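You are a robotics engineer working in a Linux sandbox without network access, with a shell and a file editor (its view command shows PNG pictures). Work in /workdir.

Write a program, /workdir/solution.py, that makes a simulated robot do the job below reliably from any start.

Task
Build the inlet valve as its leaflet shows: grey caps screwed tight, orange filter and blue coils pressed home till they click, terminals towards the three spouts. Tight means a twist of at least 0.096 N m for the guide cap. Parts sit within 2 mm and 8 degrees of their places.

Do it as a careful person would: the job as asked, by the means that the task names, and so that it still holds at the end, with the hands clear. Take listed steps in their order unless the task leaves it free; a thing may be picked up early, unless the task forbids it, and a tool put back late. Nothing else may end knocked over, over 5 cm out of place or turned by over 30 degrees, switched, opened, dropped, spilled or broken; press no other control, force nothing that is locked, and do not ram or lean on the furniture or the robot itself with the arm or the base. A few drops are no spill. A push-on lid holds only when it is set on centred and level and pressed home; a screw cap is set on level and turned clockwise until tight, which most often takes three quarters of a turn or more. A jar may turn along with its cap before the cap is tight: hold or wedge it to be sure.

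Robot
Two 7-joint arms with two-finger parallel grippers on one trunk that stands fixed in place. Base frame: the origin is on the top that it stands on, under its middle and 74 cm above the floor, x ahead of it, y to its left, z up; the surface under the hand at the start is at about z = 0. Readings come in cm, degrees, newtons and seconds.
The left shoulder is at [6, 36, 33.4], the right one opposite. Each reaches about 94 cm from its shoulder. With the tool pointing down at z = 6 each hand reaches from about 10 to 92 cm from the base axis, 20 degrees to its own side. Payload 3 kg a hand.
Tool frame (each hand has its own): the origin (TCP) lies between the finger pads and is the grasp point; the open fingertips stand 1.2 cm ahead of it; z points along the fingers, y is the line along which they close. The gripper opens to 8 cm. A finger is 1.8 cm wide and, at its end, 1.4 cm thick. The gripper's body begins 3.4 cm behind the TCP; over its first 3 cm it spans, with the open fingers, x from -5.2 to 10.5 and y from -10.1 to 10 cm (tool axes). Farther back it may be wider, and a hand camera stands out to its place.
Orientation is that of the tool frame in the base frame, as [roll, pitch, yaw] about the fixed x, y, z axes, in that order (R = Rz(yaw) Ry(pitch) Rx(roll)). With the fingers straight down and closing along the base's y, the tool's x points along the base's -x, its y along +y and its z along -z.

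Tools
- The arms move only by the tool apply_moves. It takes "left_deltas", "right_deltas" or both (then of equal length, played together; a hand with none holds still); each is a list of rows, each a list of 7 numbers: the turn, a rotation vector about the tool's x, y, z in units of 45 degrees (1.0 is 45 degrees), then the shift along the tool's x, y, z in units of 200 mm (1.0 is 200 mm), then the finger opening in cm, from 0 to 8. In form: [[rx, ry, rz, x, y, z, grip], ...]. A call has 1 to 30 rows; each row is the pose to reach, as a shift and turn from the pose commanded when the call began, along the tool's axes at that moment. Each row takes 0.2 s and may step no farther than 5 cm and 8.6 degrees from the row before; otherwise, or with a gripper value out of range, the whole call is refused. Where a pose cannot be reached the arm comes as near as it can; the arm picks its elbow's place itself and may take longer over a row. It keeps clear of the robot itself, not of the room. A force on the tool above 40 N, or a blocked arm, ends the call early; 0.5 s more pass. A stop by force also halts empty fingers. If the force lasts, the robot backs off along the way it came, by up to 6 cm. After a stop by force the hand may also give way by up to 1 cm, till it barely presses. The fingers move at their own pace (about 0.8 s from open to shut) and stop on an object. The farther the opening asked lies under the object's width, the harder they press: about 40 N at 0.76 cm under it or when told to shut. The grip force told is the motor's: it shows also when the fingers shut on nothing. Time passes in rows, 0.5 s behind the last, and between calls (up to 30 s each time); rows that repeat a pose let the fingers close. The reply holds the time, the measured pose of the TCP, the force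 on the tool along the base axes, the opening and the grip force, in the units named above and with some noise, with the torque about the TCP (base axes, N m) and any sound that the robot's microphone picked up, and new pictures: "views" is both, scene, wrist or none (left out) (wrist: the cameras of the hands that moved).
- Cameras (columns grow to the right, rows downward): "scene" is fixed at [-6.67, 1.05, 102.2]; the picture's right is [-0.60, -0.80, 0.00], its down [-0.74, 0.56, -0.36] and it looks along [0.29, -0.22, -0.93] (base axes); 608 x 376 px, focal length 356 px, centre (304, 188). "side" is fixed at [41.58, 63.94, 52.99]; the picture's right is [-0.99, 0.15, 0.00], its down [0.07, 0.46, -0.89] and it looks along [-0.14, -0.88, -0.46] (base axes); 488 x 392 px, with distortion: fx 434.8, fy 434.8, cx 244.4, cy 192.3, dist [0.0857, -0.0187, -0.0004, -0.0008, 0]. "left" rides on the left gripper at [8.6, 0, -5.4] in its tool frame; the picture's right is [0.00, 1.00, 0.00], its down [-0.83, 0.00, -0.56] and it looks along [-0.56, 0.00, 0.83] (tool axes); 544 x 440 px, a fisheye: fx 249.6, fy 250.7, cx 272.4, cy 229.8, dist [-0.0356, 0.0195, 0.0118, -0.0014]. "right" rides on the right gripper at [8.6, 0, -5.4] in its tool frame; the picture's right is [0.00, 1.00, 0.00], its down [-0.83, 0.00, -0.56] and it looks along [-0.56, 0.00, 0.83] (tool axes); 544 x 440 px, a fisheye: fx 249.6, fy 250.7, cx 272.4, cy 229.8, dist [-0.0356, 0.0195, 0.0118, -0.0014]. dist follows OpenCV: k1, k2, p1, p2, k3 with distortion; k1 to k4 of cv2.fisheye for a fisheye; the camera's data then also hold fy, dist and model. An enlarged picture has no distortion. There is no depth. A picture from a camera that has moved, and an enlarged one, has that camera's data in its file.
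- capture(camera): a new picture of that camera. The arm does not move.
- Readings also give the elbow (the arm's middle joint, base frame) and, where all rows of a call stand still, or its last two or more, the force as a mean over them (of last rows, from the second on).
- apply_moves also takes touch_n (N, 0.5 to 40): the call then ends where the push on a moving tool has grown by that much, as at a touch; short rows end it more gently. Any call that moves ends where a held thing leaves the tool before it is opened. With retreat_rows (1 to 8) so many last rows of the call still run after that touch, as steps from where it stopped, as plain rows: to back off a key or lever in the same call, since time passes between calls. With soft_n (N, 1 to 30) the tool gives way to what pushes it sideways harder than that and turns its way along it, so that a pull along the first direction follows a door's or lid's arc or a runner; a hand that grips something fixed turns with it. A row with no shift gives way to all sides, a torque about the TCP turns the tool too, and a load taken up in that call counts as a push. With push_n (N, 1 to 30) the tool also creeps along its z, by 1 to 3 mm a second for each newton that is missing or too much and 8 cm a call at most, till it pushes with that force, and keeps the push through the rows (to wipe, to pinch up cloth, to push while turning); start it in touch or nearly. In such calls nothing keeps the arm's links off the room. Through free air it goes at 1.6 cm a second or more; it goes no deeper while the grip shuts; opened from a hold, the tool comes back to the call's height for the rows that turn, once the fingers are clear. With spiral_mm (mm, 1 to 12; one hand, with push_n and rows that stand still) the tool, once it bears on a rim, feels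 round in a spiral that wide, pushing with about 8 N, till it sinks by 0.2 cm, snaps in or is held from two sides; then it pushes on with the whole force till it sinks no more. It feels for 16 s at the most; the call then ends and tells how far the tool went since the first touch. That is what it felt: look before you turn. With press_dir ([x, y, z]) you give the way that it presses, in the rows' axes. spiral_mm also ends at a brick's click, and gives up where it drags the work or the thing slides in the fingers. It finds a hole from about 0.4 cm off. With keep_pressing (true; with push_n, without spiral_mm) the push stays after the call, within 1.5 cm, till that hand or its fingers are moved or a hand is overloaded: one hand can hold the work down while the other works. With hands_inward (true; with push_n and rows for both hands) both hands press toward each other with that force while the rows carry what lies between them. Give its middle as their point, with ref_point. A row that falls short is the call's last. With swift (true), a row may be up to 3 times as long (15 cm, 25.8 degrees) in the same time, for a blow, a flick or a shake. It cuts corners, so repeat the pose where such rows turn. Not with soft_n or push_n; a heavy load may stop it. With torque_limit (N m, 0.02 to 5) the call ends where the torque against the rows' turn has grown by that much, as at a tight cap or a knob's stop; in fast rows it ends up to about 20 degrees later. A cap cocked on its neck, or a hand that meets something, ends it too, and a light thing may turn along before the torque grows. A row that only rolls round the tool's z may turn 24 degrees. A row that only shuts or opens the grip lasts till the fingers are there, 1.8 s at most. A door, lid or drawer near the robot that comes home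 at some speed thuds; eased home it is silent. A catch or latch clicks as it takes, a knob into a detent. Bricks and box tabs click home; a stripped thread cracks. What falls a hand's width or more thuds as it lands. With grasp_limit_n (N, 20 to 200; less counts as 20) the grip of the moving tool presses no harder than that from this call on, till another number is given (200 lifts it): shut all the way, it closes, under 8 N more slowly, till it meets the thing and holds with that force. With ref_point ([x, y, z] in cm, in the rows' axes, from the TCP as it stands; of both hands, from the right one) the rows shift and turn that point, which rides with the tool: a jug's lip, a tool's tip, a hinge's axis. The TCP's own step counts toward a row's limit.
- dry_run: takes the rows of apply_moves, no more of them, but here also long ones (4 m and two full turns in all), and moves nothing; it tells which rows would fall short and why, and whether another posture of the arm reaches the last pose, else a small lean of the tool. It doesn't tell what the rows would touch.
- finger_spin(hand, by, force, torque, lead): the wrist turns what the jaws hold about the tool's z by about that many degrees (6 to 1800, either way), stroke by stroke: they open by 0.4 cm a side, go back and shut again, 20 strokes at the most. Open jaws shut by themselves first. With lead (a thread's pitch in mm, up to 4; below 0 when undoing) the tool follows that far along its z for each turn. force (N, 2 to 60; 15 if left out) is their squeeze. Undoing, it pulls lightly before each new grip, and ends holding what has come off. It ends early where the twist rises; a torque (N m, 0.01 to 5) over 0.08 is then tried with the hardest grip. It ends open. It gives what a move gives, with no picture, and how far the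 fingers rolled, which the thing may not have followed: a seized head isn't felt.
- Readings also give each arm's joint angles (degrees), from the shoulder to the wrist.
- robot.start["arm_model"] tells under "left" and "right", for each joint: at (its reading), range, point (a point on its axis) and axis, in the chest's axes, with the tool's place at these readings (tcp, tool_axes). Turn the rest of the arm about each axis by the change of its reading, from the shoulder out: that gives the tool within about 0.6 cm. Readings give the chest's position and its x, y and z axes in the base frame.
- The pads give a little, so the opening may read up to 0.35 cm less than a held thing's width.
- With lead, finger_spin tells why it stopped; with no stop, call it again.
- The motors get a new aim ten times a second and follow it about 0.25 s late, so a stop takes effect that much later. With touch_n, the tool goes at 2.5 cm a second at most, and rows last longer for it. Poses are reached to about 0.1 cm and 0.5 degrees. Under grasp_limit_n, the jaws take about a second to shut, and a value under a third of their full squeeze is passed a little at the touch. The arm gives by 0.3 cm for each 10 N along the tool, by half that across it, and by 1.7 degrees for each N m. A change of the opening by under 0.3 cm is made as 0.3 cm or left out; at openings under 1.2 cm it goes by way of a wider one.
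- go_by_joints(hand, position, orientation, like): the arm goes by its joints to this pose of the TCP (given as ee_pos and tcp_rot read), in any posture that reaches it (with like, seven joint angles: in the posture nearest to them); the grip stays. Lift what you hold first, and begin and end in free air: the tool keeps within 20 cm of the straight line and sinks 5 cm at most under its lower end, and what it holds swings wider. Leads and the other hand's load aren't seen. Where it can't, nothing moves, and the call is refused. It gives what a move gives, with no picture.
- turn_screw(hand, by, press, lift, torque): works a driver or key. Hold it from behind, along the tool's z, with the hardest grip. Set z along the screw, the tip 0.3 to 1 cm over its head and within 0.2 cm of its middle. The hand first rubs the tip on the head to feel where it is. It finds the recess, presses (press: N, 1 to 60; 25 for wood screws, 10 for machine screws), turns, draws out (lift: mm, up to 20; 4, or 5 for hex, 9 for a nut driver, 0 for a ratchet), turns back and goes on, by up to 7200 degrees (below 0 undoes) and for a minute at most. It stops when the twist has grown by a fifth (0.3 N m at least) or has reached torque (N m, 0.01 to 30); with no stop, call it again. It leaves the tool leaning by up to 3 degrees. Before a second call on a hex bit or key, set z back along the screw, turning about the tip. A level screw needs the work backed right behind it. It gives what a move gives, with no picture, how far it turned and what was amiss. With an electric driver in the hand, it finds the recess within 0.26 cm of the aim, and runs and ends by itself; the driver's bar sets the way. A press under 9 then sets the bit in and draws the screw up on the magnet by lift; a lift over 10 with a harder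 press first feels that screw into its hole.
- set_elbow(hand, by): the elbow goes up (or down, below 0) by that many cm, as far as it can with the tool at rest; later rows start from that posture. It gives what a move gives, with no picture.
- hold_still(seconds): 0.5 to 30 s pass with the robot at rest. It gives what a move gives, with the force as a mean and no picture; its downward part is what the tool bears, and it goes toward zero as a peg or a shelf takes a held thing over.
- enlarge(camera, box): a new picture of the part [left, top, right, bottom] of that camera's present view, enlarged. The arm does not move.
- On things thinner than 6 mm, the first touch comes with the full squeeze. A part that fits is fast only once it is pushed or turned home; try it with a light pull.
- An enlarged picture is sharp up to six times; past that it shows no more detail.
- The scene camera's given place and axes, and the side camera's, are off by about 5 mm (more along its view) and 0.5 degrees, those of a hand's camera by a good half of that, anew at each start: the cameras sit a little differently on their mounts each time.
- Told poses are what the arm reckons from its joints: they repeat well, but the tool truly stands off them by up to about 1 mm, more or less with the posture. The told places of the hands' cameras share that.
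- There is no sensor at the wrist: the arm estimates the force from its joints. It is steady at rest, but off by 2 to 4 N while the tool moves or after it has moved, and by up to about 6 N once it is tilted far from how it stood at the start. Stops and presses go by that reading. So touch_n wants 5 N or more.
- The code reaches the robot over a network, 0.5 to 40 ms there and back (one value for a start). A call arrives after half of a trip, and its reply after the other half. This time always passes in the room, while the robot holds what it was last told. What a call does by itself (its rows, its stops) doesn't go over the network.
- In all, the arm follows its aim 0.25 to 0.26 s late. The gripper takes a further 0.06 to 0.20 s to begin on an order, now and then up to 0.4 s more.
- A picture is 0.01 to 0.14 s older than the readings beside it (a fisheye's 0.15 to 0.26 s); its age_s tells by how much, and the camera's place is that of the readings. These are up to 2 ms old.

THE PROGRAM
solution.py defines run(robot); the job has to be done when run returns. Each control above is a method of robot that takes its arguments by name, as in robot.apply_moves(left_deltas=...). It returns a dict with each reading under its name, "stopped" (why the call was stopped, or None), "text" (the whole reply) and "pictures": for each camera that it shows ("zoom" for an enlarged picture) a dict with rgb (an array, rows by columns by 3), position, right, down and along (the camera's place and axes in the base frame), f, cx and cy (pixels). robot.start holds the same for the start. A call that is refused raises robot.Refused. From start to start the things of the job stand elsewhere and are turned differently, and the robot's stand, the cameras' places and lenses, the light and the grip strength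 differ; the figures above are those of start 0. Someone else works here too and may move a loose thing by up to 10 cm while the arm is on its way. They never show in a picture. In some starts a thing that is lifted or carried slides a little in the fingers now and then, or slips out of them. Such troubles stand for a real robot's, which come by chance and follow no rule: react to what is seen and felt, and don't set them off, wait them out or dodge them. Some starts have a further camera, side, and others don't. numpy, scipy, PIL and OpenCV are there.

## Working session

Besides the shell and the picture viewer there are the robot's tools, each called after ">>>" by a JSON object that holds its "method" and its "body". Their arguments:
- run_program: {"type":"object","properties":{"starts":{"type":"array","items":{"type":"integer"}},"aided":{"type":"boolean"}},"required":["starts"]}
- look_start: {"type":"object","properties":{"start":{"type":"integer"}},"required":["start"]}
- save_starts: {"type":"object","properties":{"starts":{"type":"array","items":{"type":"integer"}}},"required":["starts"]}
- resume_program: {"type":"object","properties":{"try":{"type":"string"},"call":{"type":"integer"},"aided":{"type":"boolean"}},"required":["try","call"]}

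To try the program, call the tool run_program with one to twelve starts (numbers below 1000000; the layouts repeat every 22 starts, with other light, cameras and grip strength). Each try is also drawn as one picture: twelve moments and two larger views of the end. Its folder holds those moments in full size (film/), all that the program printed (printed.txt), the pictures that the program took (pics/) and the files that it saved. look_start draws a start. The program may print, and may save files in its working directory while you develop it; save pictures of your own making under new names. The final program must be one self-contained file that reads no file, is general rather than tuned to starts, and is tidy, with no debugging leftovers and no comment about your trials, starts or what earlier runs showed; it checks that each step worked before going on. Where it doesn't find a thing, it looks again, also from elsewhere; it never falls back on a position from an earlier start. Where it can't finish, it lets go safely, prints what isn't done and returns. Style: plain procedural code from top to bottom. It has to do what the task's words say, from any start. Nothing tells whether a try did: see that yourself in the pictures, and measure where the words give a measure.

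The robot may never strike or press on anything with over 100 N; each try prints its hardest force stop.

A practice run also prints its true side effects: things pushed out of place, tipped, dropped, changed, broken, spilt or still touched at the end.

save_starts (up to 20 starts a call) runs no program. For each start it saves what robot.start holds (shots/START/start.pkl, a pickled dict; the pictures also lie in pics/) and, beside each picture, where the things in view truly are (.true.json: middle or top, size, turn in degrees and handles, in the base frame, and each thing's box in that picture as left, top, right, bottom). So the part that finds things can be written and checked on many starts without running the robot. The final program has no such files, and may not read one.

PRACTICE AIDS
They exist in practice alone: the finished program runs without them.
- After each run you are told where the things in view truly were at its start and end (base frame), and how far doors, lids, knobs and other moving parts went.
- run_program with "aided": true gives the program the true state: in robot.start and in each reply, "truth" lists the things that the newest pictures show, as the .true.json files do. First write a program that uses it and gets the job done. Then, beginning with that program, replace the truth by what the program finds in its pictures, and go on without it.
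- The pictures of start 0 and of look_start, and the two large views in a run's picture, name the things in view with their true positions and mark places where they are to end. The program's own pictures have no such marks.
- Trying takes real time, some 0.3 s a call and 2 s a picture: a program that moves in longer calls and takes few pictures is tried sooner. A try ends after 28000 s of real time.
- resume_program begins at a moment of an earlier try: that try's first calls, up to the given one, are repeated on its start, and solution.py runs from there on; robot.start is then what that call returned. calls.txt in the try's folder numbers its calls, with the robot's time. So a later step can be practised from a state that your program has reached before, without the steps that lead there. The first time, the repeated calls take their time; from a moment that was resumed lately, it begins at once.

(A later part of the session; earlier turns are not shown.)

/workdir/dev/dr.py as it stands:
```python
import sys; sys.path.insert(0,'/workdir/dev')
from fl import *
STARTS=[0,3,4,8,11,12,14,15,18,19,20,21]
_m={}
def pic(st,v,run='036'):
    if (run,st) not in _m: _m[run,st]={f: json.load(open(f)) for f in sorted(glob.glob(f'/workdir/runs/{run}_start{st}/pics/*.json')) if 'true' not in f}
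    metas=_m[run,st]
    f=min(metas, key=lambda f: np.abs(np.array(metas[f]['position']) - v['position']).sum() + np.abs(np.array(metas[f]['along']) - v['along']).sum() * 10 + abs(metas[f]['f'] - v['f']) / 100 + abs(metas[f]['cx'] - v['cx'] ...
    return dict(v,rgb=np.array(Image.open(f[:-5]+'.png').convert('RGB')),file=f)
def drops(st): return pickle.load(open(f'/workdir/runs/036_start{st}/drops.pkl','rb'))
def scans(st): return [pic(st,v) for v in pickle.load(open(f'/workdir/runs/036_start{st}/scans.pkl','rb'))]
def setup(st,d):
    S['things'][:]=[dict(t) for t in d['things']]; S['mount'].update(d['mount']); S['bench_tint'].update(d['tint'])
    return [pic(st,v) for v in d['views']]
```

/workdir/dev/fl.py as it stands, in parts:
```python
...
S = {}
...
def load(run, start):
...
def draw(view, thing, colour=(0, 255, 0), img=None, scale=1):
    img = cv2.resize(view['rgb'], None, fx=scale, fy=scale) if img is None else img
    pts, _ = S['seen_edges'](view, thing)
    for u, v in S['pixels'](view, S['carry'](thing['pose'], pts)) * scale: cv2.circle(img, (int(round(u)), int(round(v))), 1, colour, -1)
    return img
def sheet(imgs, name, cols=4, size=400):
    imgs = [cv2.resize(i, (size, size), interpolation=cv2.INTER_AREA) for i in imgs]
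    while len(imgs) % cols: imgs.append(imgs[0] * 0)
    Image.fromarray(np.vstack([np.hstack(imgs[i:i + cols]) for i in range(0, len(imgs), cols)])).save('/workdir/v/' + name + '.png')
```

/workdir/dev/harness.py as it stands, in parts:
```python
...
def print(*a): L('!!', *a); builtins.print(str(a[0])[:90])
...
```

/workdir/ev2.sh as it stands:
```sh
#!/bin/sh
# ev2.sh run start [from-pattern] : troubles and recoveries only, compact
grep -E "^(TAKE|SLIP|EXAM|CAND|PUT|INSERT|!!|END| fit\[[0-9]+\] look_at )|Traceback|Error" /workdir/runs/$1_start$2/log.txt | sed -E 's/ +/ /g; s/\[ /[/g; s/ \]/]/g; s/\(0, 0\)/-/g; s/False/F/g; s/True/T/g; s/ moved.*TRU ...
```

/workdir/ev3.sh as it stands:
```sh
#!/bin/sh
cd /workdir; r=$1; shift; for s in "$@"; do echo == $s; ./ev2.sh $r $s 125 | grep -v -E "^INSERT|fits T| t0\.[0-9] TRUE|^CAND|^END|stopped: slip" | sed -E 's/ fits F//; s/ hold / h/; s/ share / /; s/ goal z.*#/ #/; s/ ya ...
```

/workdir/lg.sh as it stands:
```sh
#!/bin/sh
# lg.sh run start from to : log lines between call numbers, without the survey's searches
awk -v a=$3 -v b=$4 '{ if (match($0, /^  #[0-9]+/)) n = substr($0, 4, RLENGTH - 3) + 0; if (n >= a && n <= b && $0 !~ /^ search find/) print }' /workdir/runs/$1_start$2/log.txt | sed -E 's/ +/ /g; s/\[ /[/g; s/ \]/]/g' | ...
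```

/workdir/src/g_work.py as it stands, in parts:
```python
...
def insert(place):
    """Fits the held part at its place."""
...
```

```bash
cd /workdir; for s in 3 4 8 14; do echo == $s; N=400 ./ev3.sh 038 $s | tac | sed '/^SLIP/q' | tac | head -24; done
```

```text
== 3
SLIP dia [29.14 -21.48 12.6]
EXAM[2] dia n27 0.86 [28.76 -24.02 1.8] t122 T TRUE [28.8 -24.0 1.9] t123 y-62.0 6s
!! there is no way to take a dia
EXAM[4] dia n49 0.92 [30.99 -28.19 3.0] t174 T TRUE [31.0 -28.3 3.8] t0 y56.0 8s
TAKE dia left [30.99 -28.19 3.0] h1 0 (- - T) lean -0 cost 16.3 #288
 fit[41] dia 0.85 [30.96 -28.17 3.0] t173.6 TRUE [31.0 -28.3 3.8] t0 y56.0
 fit[42] dia 0.93 [30.95 -28.14 3.1] t179.4 TRUE [31.0 -28.3 3.8] t0 y56.0
!! NOCLOSE dia
TAKE dia left [30.95 -28.14 3.1] h1 0 (- - T) lean 10 cost 17.0 #299
 fit[43] dia 0.96 [30.92 -28.14 3.1] t179.4 TRUE [31.0 -28.3 3.8] t0 y56.0
 fit[44] dia 0.96 [30.93 -28.15 3.0] t179.4 TRUE [31.0 -28.3 3.8] t0 y56.0
!! the left hand was stopped in row 2 (left hand): slip
EXAM[6] dia n49 0.78 [30.97 -28.21 3.9] t0 T TRUE [31.0 -28.3 3.8] t0 y56.0 14s
EXAM[7] dia n44 0.86 [30.93 -33.41 3.8] t0 T TRUE [31.0 -33.5 3.8] t0 y128.0 12s
EXAM[8] dia n34 0.85 [28.77 -23.99 1.9] t123 T TRUE [28.8 -24.0 1.9] t123 y-62.0 12s
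!! there is no way to take a dia
EXAM[10] dia n46 0.91 [30.95 -33.41 3.7] t0 T TRUE [31.0 -33.5 3.8] t0 y128.0 13s
EXAM[11] dia n49 0.84 [30.96 -28.23 3.8] t0 T TRUE [31.0 -28.3 3.8] t0 y56.0 14s
EXAM[12] dia n33 0.76 [28.77 -23.98 1.8] t125 T TRUE [28.8 -24.0 1.9] t123 y-62.0 11s
!! there is no way to take a dia
!! Not done: dia plu plu plu cap cap cap coil coil coil
== 4
SLIP plu [33.66 -0.88 13.0]
EXAM[2] plu n33 0.56 [41.15 -4.33 2.6] t99 T TRUE [33.6 -1.7 1.5] t90 y-179.0 7s
EXAM[3] plu n34 0.52 [41.17 -4.34 2.5] t98 T TRUE [33.6 -1.7 1.5] t90 y-179.0 7s
EXAM[4] plu n14 0.69 [33.7 -1.7 1.3] t90 T TRUE [33.6 -1.7 1.5] t90 y-179.0 3s
TAKE plu left [33.7 -1.7 1.3] h0 0 (- - T) lean -0 cost 16.1 #357
 fit[57] plu 0.71 [33.64 -1.74 1.3] t90.0 TRUE [33.6 -1.7 1.5] t90 y-179.0
 fit[58] plu 0.68 [33.64 -1.76 1.2] t89.2 TRUE [33.6 -1.7 1.5] t90 y-179.0
!! the left hand was stopped in row 3 (left hand): the force on the tool passed its limit at 40 N (the readings are from afte
TAKE plu left [33.64 -1.76 1.2] h0 0 (- - T) lean -0 cost 16.7 #370
 fit[59] plu 0.58 [33.67 -1.51 1.2] t89.2 TRUE [33.6 -1.7 1.5] t90 y-179.0
 fit[60] plu 0.57 [33.65 -1.47 1.2] t88.3 TRUE [33.6 -1.7 1.5] t90 y-179.0
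!! the left hand was stopped in row 3 (left hand): the force on the tool passed its limit at 40 N (the readings are from afte
TAKE plu left [33.65 -1.47 1.2] h0 0 (- - T) lean -0 cost 15.8 #380
 fit[61] plu 0.62 [33.68 -1.46 1.2] t88.3 TRUE [33.6 -1.7 1.5] t90 y-179.0
 fit[62] plu 0.64 [33.64 -1.45 1.2] t87.6 TRUE [33.6 -1.7 1.5] t90 y-179.0
!! the left hand was stopped in row 3 (left hand): the force on the tool passed its limit at 40 N (the readings are from afte
TAKE plu left [33.64 -1.45 1.2] h0 0 (- - T) lean -0 cost 17.2 #390
 fit[63] plu 0.66 [33.57 -1.82 1.2] t87.6 TRUE [33.6 -1.7 1.5] t90 y-179.0
 fit[64] plu 0.66 [33.57 -1.83 1.1] t87.9 TRUE [33.6 -1.7 1.5] t90 y-179.0
TAKE plu left [33.57 -1.83 1.1] h0 0 ((1 0) - T) lean 20 cost 11.7 #394
 fit[65] plu 0.46 [33.7 -1.78 1.1] t87.9 TRUE [33.6 -1.7 1.5] t90 y-179.0
 fit[66] plu 0.43 [33.65 -1.76 1.1] t87.2 TRUE [33.6 -1.7 1.5] t90 y-179.0
!! the left hand TOUCH
TAKE plu left [33.65 -1.76 1.1] h0 0 ((1 0) - T) lean 20 cost 11.2 #404
== 8
SLIP coil [45.03 -52.17 1.4]
PUT coil [45. -60. 0.] lean -0 t0 cost 4.1 #656
TAKE cap right [42.34 -35.02 1.3] h1 0 lean -0 cost 15.7 #666
 fit[81] cap 0.12 [42.39 -36.69 1.3] t109.7 TRUE [24.5 -52.0 1.8] t95 y34.0
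!! a cap GONE
EXAM[22] cap n7 0.57 [19.16 -65.22 1.3] t111 None TRUE [19.2 -65.4 1.3] t111 y-171.0 4s
EXAM[24] cap n1 0.51 [30.85 -38.15 4.7] t0 T TRUE [24.5 -52.0 1.8] t95 y34.0 2s
!! there is no way to take a plu
!! Not done: plu cap cap cap coil coil coil
== 14
SLIP plu [29.15 -22.03 12.9]
EXAM[2] plu n14 0.74 [26.05 -26.81 1.2] t86 T TRUE [26.2 -26.8 1.3] t89 y149.0 4s
TAKE plu left [26.05 -26.81 1.2] h0 0 ((0 0.65) - T) lean -0 cost 19.0 #498
 fit[78] plu 0.64 [26.1 -26.83 1.2] t85.8 TRUE [26.2 -26.8 1.3] t89 y149.0
 fit[79] plu 0.62 [26.09 -26.84 1.2] t85.4 TRUE [26.2 -26.8 1.3] t89 y149.0
PUT plu [17. -10. 0.] lean 5 t90 cost 15.5 #512
TAKE plu left [16.99 -10.04 0.3] h0 0 ((0 -0.65) - F) lean 30 cost 8.7 #522
 fit[82] plu 0.62 [16.88 -10.02 0.3] t87.6 TRUE [17.0 -10.0 0.3] t90 y120.0
TAKE plu left [16.88 -10.02 0.3] h0 0 lean -0 cost 20.9 #526
 fit[84] plu 0.63 [16.97 -10.02 0.2] t89.1 TRUE [17.0 -10.0 0.3] t90 y120.0
TAKE plu left [16.97 -10.02 0.2] h0 0 ((0 0.65) - F) lean -10 cost 24.4 #535
 fit[85] plu 0.52 [16.92 -9.93 0.3] t91.3 TRUE [17.0 -10.0 0.3] t90 y120.0
PUT plu [17. -10. 0.] lean -15 t96 cost 16.5 #550
TAKE plu left [16.99 -10.11 0.3] h0 0 lean -0 cost 33.1 #560
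!! a plu GONE
EXAM[6] plu n7 0.54 [17.11 -10.15 0.3] t88 None TRUE [17.1 -10.0 0.3] t90 y120.0 2s
EXAM[9] plu n34 0.51 [42.85 -5.45 2.6] t87 T TRUE [31.0 -18.2 5.2] t0 y64.0 6s
EXAM[26] plu n7 0.61 [51.82 -35.37 1.1] t129 None TRUE [31.0 -23.5 5.2] t0 y85.0 3s
TAKE cap right [46.13 -41.43 1.3] h2 0 lean -0 cost 16.8 #744
 fit[89] cap 0.60 [46.15 -41.38 1.2] t108.9 TRUE [46.1 -41.4 1.3] t111 y-73.0
PUT cap [45. -28. 0.] lean -0 t90 cost 21.1 #757
!! Not done: plu cap cap cap coil coil coil
```

```bash
cd /workdir; for s in 15 19 20 21; do echo == $s; N=400 ./ev3.sh 038 $s | tac | sed '/^SLIP/q' | tac | head -17 | cut -c1-120; done; N=400 ./ev3.sh 038 8 | grep -A14 "^SLIP plu" | tail -16 | cut -c1-120
```

```text
== 15
SLIP plu [25.21 -21.03 7.9]
EXAM[11] plu n14 0.54 [26.54 -21.07 1.0] t101 T TRUE [26.5 -21.0 1.5] t89 y-90.0 2s
EXAM[12] plu n14 0.54 [29.64 -21.3 1.1] t165 T TRUE [26.5 -21.0 1.5] t89 y-90.0 3s
EXAM[16] plu n21 0.66 [35.59 -38.62 1.3] t83 T TRUE [35.7 -38.6 1.4] t90 y-90.0 6s
EXAM[20] plu n28 0.54 [21.99 -68.86 2.8] t90 T TRUE [31.0 -43.5 5.2] t0 y-75.0 8s
EXAM[32] plu n29 0.51 [42.42 -47.62 1.1] t172 T TRUE [35.7 -38.6 1.4] t90 y-90.0 6s
TAKE plu right [35.64 -38.61 1.3] h0 0 ((0 -0.65) - T) lean 35 cost 13.7 #740
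 fit[60] plu 0.70 [35.55 -38.6 1.3] t90.6 TRUE [35.7 -38.6 1.4] t90 y-90.0
 fit[61] plu 0.71 [35.66 -38.6 1.3] t89.2 TRUE [35.7 -38.6 1.4] t90 y-90.0
PUT plu [45. -22. 0.] lean -50 t4 cost 6.5 #753
!! there is no way to take a plu
!! Not done: plu cap cap cap coil coil coil
== 19
SLIP dia [27.74 -23.41 12.7]
EXAM[1] dia n25 0.69 [27.15 -19.59 2.4] t56 T TRUE [27.2 -19.5 2.3] t58 y160.0 6s
TAKE dia left [42.61 6.41 0.6] h0 0 lean 10 cost 3.3 #272
PUT dia [61. 44. 0.] lean 10 t0 cost 7.7 #286
TAKE dia left [27.15 -19.59 2.4] h0 0 ((0 0.65) - F) lean -0 cost 7.9 #324
 fit[44] dia 0.84 [27.14 -19.58 2.4] t55.6 TRUE [27.2 -19.5 2.3] t58 y160.0
 fit[45] dia 0.88 [27.15 -19.55 2.3] t58.2 TRUE [27.2 -19.5 2.3] t58 y160.0
PUT dia [61. 44. 0.] lean -40 t18 cost 11.3 #337
!! there is no way to take a plu
EXAM[5] plu n35 0.60 [45.35 -26.99 1.1] t179 T TRUE [33.7 -1.0 1.9] t0 y90.0 10s
TAKE plu left [45.35 -26.99 1.1] h0 0 (- (1 0) F) lean 15 cost 20.3 #418
 fit[53] plu 0.58 [45.37 -26.97 1.1] t179.4 TRUE [33.7 -1.0 1.9] t0 y90.0
 fit[54] plu 0.58 [45.37 -26.97 1.1] t179.5 TRUE [33.7 -1.0 1.9] t0 y90.0
!! NOCLOSE plu
EXAM[19] plu n39 0.54 [35.43 -6.73 0.3] t92 T TRUE [33.7 -1.0 1.9] t0 y90.0 10s
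TAKE plu left [35.43 -6.73 0.3] h0 -20 (- (1 0) F) lean -0 cost 16.1 #648
 fit[55] plu 0.60 [35.86 -6.99 0.3] t92.5 TRUE [33.7 -1.0 1.9] t0 y90.0
== 20
SLIP dia [37.81 -23.47 12.6]
EXAM[3] dia n7 0.93 [49.53 -23.12 1.1] t31 None TRUE [49.6 -23.2 1.1] t31 y-154.0 2s
TAKE dia left [49.53 -23.12 1.1] h0 10 ((1 0.65) - F) lean 30 cost 9.2 #303
 fit[41] dia 0.87 [50.16 -23.18 0.6] t124.3 TRUE [49.6 -23.2 1.1] t31 y-154.0
TAKE cap left [42.55 -25.36 1.3] h0 0 lean -0 cost 10.9 #307
 fit[42] cap 0.50 [42.8 -24.8 1.3] t112.1 TRUE [42.8 -24.9 1.3] t111 y33.0
PUT cap [19. -10. 0.] lean 0 t112 cost 15.6 #320
!! there is no way to take a dia
EXAM[5] dia n49 0.79 [30.96 -23.46 3.8] t0 T TRUE [31.0 -23.5 3.8] t0 y-63.0 9s
EXAM[6] dia n43 0.87 [30.91 -18.24 3.1] t174 T TRUE [31.0 -18.3 3.8] t0 y163.0 8s
TAKE dia left [30.91 -18.24 3.1] h1 0 (- - T) lean -0 cost 16.1 #355
 fit[45] dia 0.67 [30.87 -18.19 3.1] t174.1 TRUE [31.0 -18.3 3.8] t0 y163.0
 fit[46] dia 0.92 [30.89 -18.19 3.0] t179.4 TRUE [31.0 -18.3 3.8] t0 y163.0
!! NOCLOSE dia
TAKE dia left [30.89 -18.19 3.0] h1 0 (- - T) lean 10 cost 17.6 #366
 fit[47] dia 0.92 [31. -18.3 3.0] t179.4 TRUE [31.0 -18.3 3.8] t0 y163.0
 fit[48] dia 0.92 [31. -18.29 3.0] t179.8 TRUE [31.0 -18.3 3.8] t0 y163.0
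== 21
SLIP dia [25.89 -18.43 12.6]
EXAM[5] dia n56 0.93 [31.59 -18.47 3.9] t176 T TRUE [23.7 -17.0 2.2] t86 y-135.0 11s
TAKE dia left [31.59 -18.47 3.9] h1 0 lean -0 cost 15.2 #281
 fit[33] dia 0.81 [31.61 -18.48 3.9] t175.9 TRUE [23.7 -17.0 2.2] t86 y-135.0
 fit[34] dia 0.78 [31.5 -18.45 3.8] t178.1 TRUE [23.7 -17.0 2.2] t86 y-135.0
!! the left hand TOUCH
TAKE dia left [31.52 -18.39 3.8] h1 0 lean 10 cost 14.6 #295
 fit[35] dia 0.83 [31.49 -18.41 3.8] t177.9 TRUE [23.7 -17.0 2.2] t86 y-135.0
 fit[36] dia 0.81 [31.47 -18.4 3.8] t178.9 TRUE [23.7 -17.0 2.2] t86 y-135.0
!! the left hand TOUCH
TAKE dia left [31.53 -18.34 3.8] h1 0 lean 20 cost 15.2 #308
 fit[37] dia 0.91 [31.52 -18.5 3.8] t179.1 TRUE [23.7 -17.0 2.2] t86 y-135.0
 fit[38] dia 0.90 [31.49 -18.52 3.8] t178.0 TRUE [23.7 -17.0 2.2] t86 y-135.0
!! the left hand TOUCH
TAKE dia left [31.48 -18.51 3.8] h1 0 lean 10 cost 15.0 #321
 fit[39] dia 0.88 [31.55 -18.37 3.8] t177.9 TRUE [23.7 -17.0 2.2] t86 y-135.0
 fit[40] dia 0.87 [31.56 -18.35 3.8] t179.4 TRUE [23.7 -17.0 2.2] t86 y-135.0
SLIP plu [56.91 -33.96 57.2]
EXAM[9] plu n7 0.71 [45.25 -37.71 0.4] t86 None TRUE [45.3 -37.8 0.4] t90 y174.0 2s
TAKE plu right [45.25 -37.71 0.4] h0 -40 ((1 0.65) (-1 0) F) lean -20 cost 26.8 #571
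 fit[75] plu 0.53 [45.19 -37.67 0.2] t87.1 TRUE [45.3 -37.8 0.4] t90 y174.0
PUT plu [21. -68. 0.] lean -15 t91 cost 17.8 #584
TAKE plu right [21. -68.04 0.3] h0 30 ((0 -0.65) - F) lean 30 cost 9.0 #594
 fit[78] plu 0.09 [18.73 -67.96 0.3] t90.2 TRUE [30.9 -43.5 5.2] t0 y-88.0
!! a plu GONE
EXAM[15] plu n28 0.67 [44.35 -43.94 0.1] t92 T TRUE [44.0 -37.6 0.4] t90 y-166.0 4s
TAKE coil right [44.94 -52.3 1.4] h1 0 lean -0 cost 7.4 #643
SLIP coil [45.03 -52.17 1.4]
PUT coil [45. -60. 0.] lean -0 t0 cost 4.1 #656
TAKE cap right [42.34 -35.02 1.3] h1 0 lean -0 cost 15.7 #666
 fit[81] cap 0.12 [42.39 -36.69 1.3] t109.7 TRUE [24.5 -52.0 1.8] t95 y34.0
!! a cap GONE
```

```bash
cd /workdir; for f in runs/0{2,3,4}*_start*/log.txt; do awk -v f=$f '/^SLIP/{s=NR} /^TAKE/{t=$0; n=0} /^  #/{n++} /^  #.*left the tool/ && NR>s+4 {print substr(f,6,12), substr(t,6,45), "n" n, substr($0,1,75)}' $f; done | sed -E 's/ +/ /g; s/q\[.*//' | cut -c1-150 | tail -40
```

```text
028_start0/l cap left at [37.6 -3.23 2.33] hold 0 skew 0 n9 #414 819s ap l n3 [37.12 -2.83 14.01] 
035_start3/l plunger left at [ 25.28 -10.92 1.9 ] hold 0 n9 #268 440s go l dq 19 [ 26.73 -13.56 14.15] 
035_start6/l diaphragm right at [ 41.65 -49.41 0.65] hol n17 #131 227s ap r n6 {'touch_n': 8} [ 31.07 -38.64 6.74] 
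035_start7/l coil right at [ 45.01 -59.98 1.4 ] hold 0 0 n10 #746 1398s ap r n4 [ 44.58 -60.32 4.89] 
035_start7/l coil right at [ 41. -63.99 1.4 ] hold 0 0 n13 #878 1583s go r dq 10 [ 32.96 -62.77 14.87] 
036_start11/ plunger left at [29.42 -1.03 1.9 ] hold 0 0 n7 #132 227s ap l n2 {'touch_n': 15} [29.5 -1.04 4.92] 
036_start20/ plunger left at [25.22 -0.92 1.9 ] hold 0 0 n10 #205 326s go l dq 36 [25.11 -7.96 20.5 ] 
037_start11/ filter right at [ 46.96 -21.4 1.22] hold 2 n10 #289 525s go r dq 54 [ 46.59 -21.39 13.73] 
038_start0/l coil left at [ 12.44 -25.23 1.4 ] hold 1 0 n26 #114 190s go l dq 42 [ 21.1 -13.71 16.89] 
038_start11/ coil left at [ 17.67 -33.9 1.4 ] hold 1 40 n10 #95 189s ap l n2 {'touch_n': 15} [ 18.24 -34.65 4.94] 
038_start18/ filter left at [51.57 0.74 1.4 ] hold 2 0 ( n15 #134 229s ap l n11 {'touch_n': 8} [15.19 -9.96 13.57] 
038_start18/ filter left at [16.97 -9.97 1.2 ] hold 2 0 ( n10 #163 276s go l dq 14 [ 28.14 -12.98 22.63] 
038_start21/ cap left at [ 20.72 -41.74 1.31] hold 1 -40 n6 #149 289s ap l n1 {'grasp_limit_n': 200} [ 21.61 -40.2 2.44] 
038_start3/l diaphragm left at [ 30.95 -28.14 3.1 ] hold n8 #309 579s ap l n2 {'touch_n': 15} [ 30.78 -27.97 5.66] 
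```

```bash
cd /workdir; python - <<'E'
import json,glob
for n in (4,15):
    for f in glob.glob(f'shots/{n}/pics/*scene*.true.json'):
        d=json.load(open(f)); d=d if isinstance(d,list) else d.get('things',d)
        for t in d:
            if any(k in t['name'] for k in ('rack','plunger','holder','body','stand','block')): print(n,{k:v for k,v in t.items() if k not in('box',)})
E
./lg.sh 038 4 357 372 200
```

```text
4 {'name': 'valve plunger', 'centre': [25.3, -1.0, 1.9], 'size': [0.7, 0.7, 3.2], 'yaw': 90.0, 'tilt': 0, 'foot_top_z': [0.3, 3.5]}
4 {'name': 'valve plunger', 'centre': [29.5, -1.0, 1.9], 'size': [0.7, 0.7, 3.2], 'yaw': 90.0, 'tilt': 0, 'foot_top_z': [0.3, 3.5]}
4 {'name': 'valve plunger', 'centre': [33.7, -1.0, 1.9], 'size': [0.7, 0.7, 3.2], 'yaw': 90.0, 'tilt': 0, 'foot_top_z': [0.3, 3.5]}
15 {'name': 'valve plunger', 'centre': [25.3, -21.0, 1.9], 'size': [0.7, 0.7, 3.2], 'yaw': 90.0, 'tilt': 0, 'foot_top_z': [0.3, 3.5]}
15 {'name': 'valve plunger', 'centre': [29.5, -21.0, 1.9], 'size': [0.7, 0.7, 3.2], 'yaw': 90.0, 'tilt': 0, 'foot_top_z': [0.3, 3.5]}
15 {'name': 'valve plunger', 'centre': [33.7, -21.0, 1.9], 'size': [0.7, 0.7, 3.2], 'yaw': 90.0, 'tilt': 0, 'foot_top_z': [0.3, 3.5]}
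 #358 569s ap l n1 [30.95 -18.14 13.97] q[99 28 -35 117 28 41 106] F[1.6, 1.4, -0.3] op 1.68 0.1
 #359 570s go l dq 2 [35.03 -17.09 29.84] q[76 12 -18 109 15 60 82] F[-0.3, 1.0, -1.0] op 1.68 0.0
 #360 571s go l dq 6 [37.86 -13.59 39.5] q[73 4 -19 105 10 70 69] F[0.4, 1.4, -1.8] op 1.68 0.1
 #361 572s go l dq 1 [39.8 -8.01 49.14] q[56 -4 -5 101 4 78 57] F[-0.7, 0.9, -0.5] op 1.68 0.0
 #362 575s go l dq 2 [33.62 -2.15 14.06] q[-17 20 68 141 -34 36 -13] F[0.7, 1.7, 0.7] op 1.68 0.1
 fit[57] look_at plunger share 0.71 at [33.64 -1.74 1.31] tilt 90.0 moved [-0.06 -0.04 -0.] [-0. 0. -1.36] TRUE [33.6, -1.7, 1.5] tilt 90 yaw -179.0
 fit[58] look_at plunger share 0.68 at [33.64 -1.76 1.29] tilt 89.2 moved [0. -0.02 -0.02] [-0.77 0.07 0.11] TRUE [33.6, -1.7, 1.5] tilt 90 yaw -179.0
 #365 577s ap l n1 [33.64 -2.14 14.05] q[-17 20 68 141 -33 36 -13] F[0.8, 1.7, 0.7] op 1.68 0.1
 #366 578s ap l n1 [33.71 -2.34 13.95] q[-17 21 68 141 -34 36 -14] F[-0.5, 1.2, 0.2] op 1.68 0.2
 #367 582s ap l n9 {'touch_n': 8} [33.64 -2.23 5.34] q[2 32 46 138 -52 29 -1] F[-0.8, 0.6, 0.5] op 1.68 0.0
 #368 584s ap l n3 {'touch_n': 8} [33.6 -2.26 2.5] q[5 36 41 136 -56 27 1] F[0.9, 0.0, -0.7] op 1.68 0.1 stopped in row 3 (left hand): the force on the tool passed its limit at 40 N (the readings are 
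!! the left hand was stopped in row 3 (left hand): the force on the tool passed its limit at 40 N (the readings are from after the stop); the commanded pose is now the measured one
 #370 590s ap l n10 {'touch_n': 15} [33.59 -2.24 11.95] q[-11 22 61 141 -37 34 -12] F[0.4, 1.2, -1.0] op 1.68 0.1
STEP #370
TAKE plunger left at [33.64 -1.76 1.29] hold 0 0 ((0, 0), (0, 0), True) lean -0 fits False cost 16.7 open 1.7 way 2 h14 #370 real 1604
 #371 597s ap l n1 [33.59 -2.23 11.95] q[-11 22 61 141 -37 34 -12] F[0.1, 0.7, -1.1] op 1.68 0.1
 #372 601s go l dq 2 [33.59 -2.22 14.01] q[-30 57 84 137 -70 62 -173] F[1.0, 1.4, 0.0] op 1.68 0.1
 fit[59] look_at plunger share 0.58 at [33.67 -1.51 1.29] tilt 89.2 moved [0.02 0.25 -0.] [-0. -0. -0.2] TRUE [33.6, -1.7, 1.5] tilt 90 yaw -179.0
 fit[60] look_at plunger share 0.57 at [33.65 -1.47 1.24] tilt 88.3 moved [-0.02 0.04 -0.05] [-0.91 -0.1 -0.38] TRUE [33.6, -1.7, 1.5] tilt 90 yaw -179.0
```

```bash
cd /workdir; cat > /tmp/t.py <<'E'
import sys; sys.path.insert(0,'/workdir/dev')
from dr import *
for n in (4,15):
    ex=pickle.load(open(f'/workdir/runs/038_start{n}/exams.pkl','rb'))
    e=ex[4 if n==4 else 11]
    S['things'][:]=[dict(t) for t in e['things']]; S['mount'].update(e['mount']); S['bench_tint'].update(e['tint'])
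    V=[pic(n,v,'038') for v in e['views']]
    rack=S['all_of']('rack')[0]; p0=rack['pose'].copy()
    for h in (0.9,1.0,1.1,1.2,1.3):
      for w in (1.5,1.6):
        S['SHAPES']['rack']=np.array([S['block']((-6,6),(-w,w),(0,h),S['WOOD'])],float); rack['pose']=p0.copy()
        s=S['fit'](V,rack,(0.3,0.3,0.01,0.1,0.1,1),widths=(0.2,0.12,0.07,0.04,0.03,0.02,0.02))
        print(n,h,w,'%.2f'%s,rack['pose'][:3,3],end=' | ')
      print()
    sheet([draw(v,rack) for v in V],'a%d'%n,2,450)
E
python /tmp/t.py
```

```text
4 0.9 1.5 0.26 [29.57 -0.88  0.  ] | 4 0.9 1.6 0.26 [29.57 -0.94  0.  ] | 
4 1.0 1.5 0.35 [29.56 -0.77  0.01] | 4 1.0 1.6 0.40 [29.56 -0.93  0.01] | 
4 1.1 1.5 0.43 [29.55 -0.78  0.01] | 4 1.1 1.6 0.61 [29.55 -0.92  0.01] | 
4 1.2 1.5 0.56 [29.53 -0.78 -0.  ] | 4 1.2 1.6 0.82 [29.53 -0.89 -0.  ] | 
4 1.3 1.5 0.34 [29.52 -0.79 -0.01] | 4 1.3 1.6 0.50 [29.52 -0.9  -0.01] | 
15 0.9 1.5 0.46 [ 29.54 -20.89   0.01] | 15 0.9 1.6 0.74 [ 29.54 -21.01   0.02] | 
15 1.0 1.5 0.44 [ 29.56 -20.89  -0.01] | 15 1.0 1.6 0.79 [ 29.55 -20.99  -0.02] | 
15 1.1 1.5 0.31 [ 29.57 -20.9    0.  ] | 15 1.1 1.6 0.52 [ 29.57 -20.99  -0.  ] | 
15 1.2 1.5 0.49 [ 29.59 -20.91   0.01] | 15 1.2 1.6 0.45 [ 29.59 -20.99  -0.  ] | 
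15 1.3 1.5 0.34 [ 29.6  -20.91   0.  ] | 15 1.3 1.6 0.37 [ 29.61 -20.96   0.  ] | 
```

View /workdir/v/a4.png

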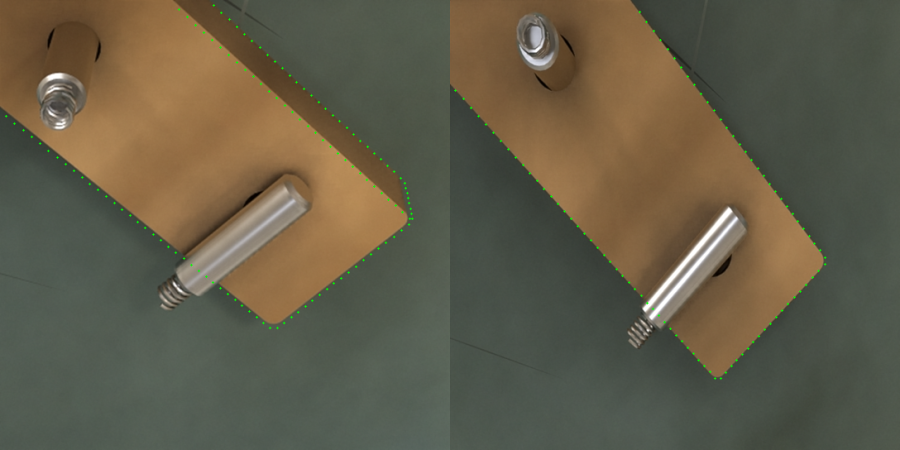

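```bash
cd /workdir; sed -n 150,240p src/a_geometry.py
```

```text
    return np.degrees(np.arctan2(direction[1], direction[0]))


def pose(place=(0, 0, 0), axes=np.eye(3)):
    result = np.eye(4)
    result[:3, :3], result[:3, 3] = axes, place
    return result


def turn(axis, degrees):
    return pose(axes=Rotation.from_rotvec(axis * degrees, degrees=True).as_matrix())


def spin_of(change):
    return Rotation.from_matrix(change[:3, :3]).as_rotvec(degrees=True)


def carry(frame, points):
    return np.asarray(points) @ frame[:3, :3].T + frame[:3, 3]


def raised(frame, height):
    return pose(height * Z) @ frame


def pointing_down(yaw, lean=0.0):
    """The tool's attitude with its camera towards yaw; a lean above zero lowers the camera."""
    return turn(Z, yaw) @ turn(X, 180) @ turn(Y, -lean)


def distances(solids, points):
    """The signed distance of each point to each solid."""
    off = points[..., None, :2] - solids[:, :2]
    out = np.abs(off) - solids[:, 2:4]
    ox, oy = out[..., 0], out[..., 1]
    side = np.hypot(np.maximum(ox, 0), np.maximum(oy, 0)) + np.minimum(np.maximum(ox, oy), 0) - solids[:, 4]
    side = np.where(solids[:, 5] > 0, np.maximum(side, solids[:, 5] - np.hypot(off[..., 0], off[..., 1])), side)
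    up = np.maximum(solids[:, 6] - points[..., None, 2], points[..., None, 2] - solids[:, 7])
    return np.hypot(np.maximum(side, 0), np.maximum(up, 0)) + np.minimum(np.maximum(side, up), 0)


def edges_of(solids, spacing):
    """Points along the edges of solids, each with the edge's direction."""
    rows = []
    for x, y, hx, hy, radius, bore, foot, top, _ in solids:
        rim = []
        for r, ax, ay in ((radius, hx, hy), (bore, 0, 0)):
            count = 4 * int(np.ceil(np.pi * r / 2 / spacing))
            for a in (np.arange(count) + 0.5) * 2 * np.pi / max(count, 1):
                c, s = np.cos(a), np.sin(a)
                rim.append((r * c + ax * np.sign(c), r * s + ay * np.sign(s), -s, c))
        for side in (-1, 1):
            rim += [(t, side * (hy + radius), 1, 0) for t in spread(-hx, hx, spacing)]
            rim += [(side * (hx + radius), t, 0, 1) for t in spread(-hy, hy, spacing)]
        rows += [(x + u, y + v, z, du, dv, 0) for u, v, du, dv in rim for z in (foot, top)]
        if radius == 0:
            rows += [(x + u, y + v, z, 0, 0, 1) for u in (-hx, hx) for v in (-hy, hy)
                     for z in spread(foot, top, spacing)]
    return np.array(rows)


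def spread(low, high, spacing):
    count = int(np.ceil((high - low) / spacing))
    return low + (np.arange(count) + 0.5) * (high - low) / max(count, 1)


def corners_of(solids):
    return np.array([(x + u * (hx + 0.7 * r), y + v * (hy + 0.7 * r), z) for x, y, hx, hy, r, _, foot, top, _ in solids
                     for u in (-1, 1) for v in (-1, 1) for z in (foot, top)])


HULLS = {kind: np.vstack([edges_of(solids, 0.5)[:, :3], corners_of(solids)]) for kind, solids in SHAPES.items()}
MIDDLES = {kind: (hull.min(0) + hull.max(0)) / 2 for kind, hull in HULLS.items()}
HALVES = {kind: np.ptp(hull, axis=0) / 2 for kind, hull in HULLS.items()}
RADII = {kind: norm(hull - MIDDLES[kind], axis=1).max() for kind, hull in HULLS.items()}


def middle(thing):
    return carry(thing["pose"], MIDDLES[thing["kind"]])


def resting(kind, attitude, place):
    """The pose of a part in this attitude that touches the bench, its middle over place."""
    centre = carry(attitude, MIDDLES[kind])
    return pose((place[0] - centre[0], place[1] - centre[1], -carry(attitude, HULLS[kind])[:, 2].min())) @ attitude


def tilt_of(thing):
    return angle_between(thing["pose"][:3, 2], Z)
```

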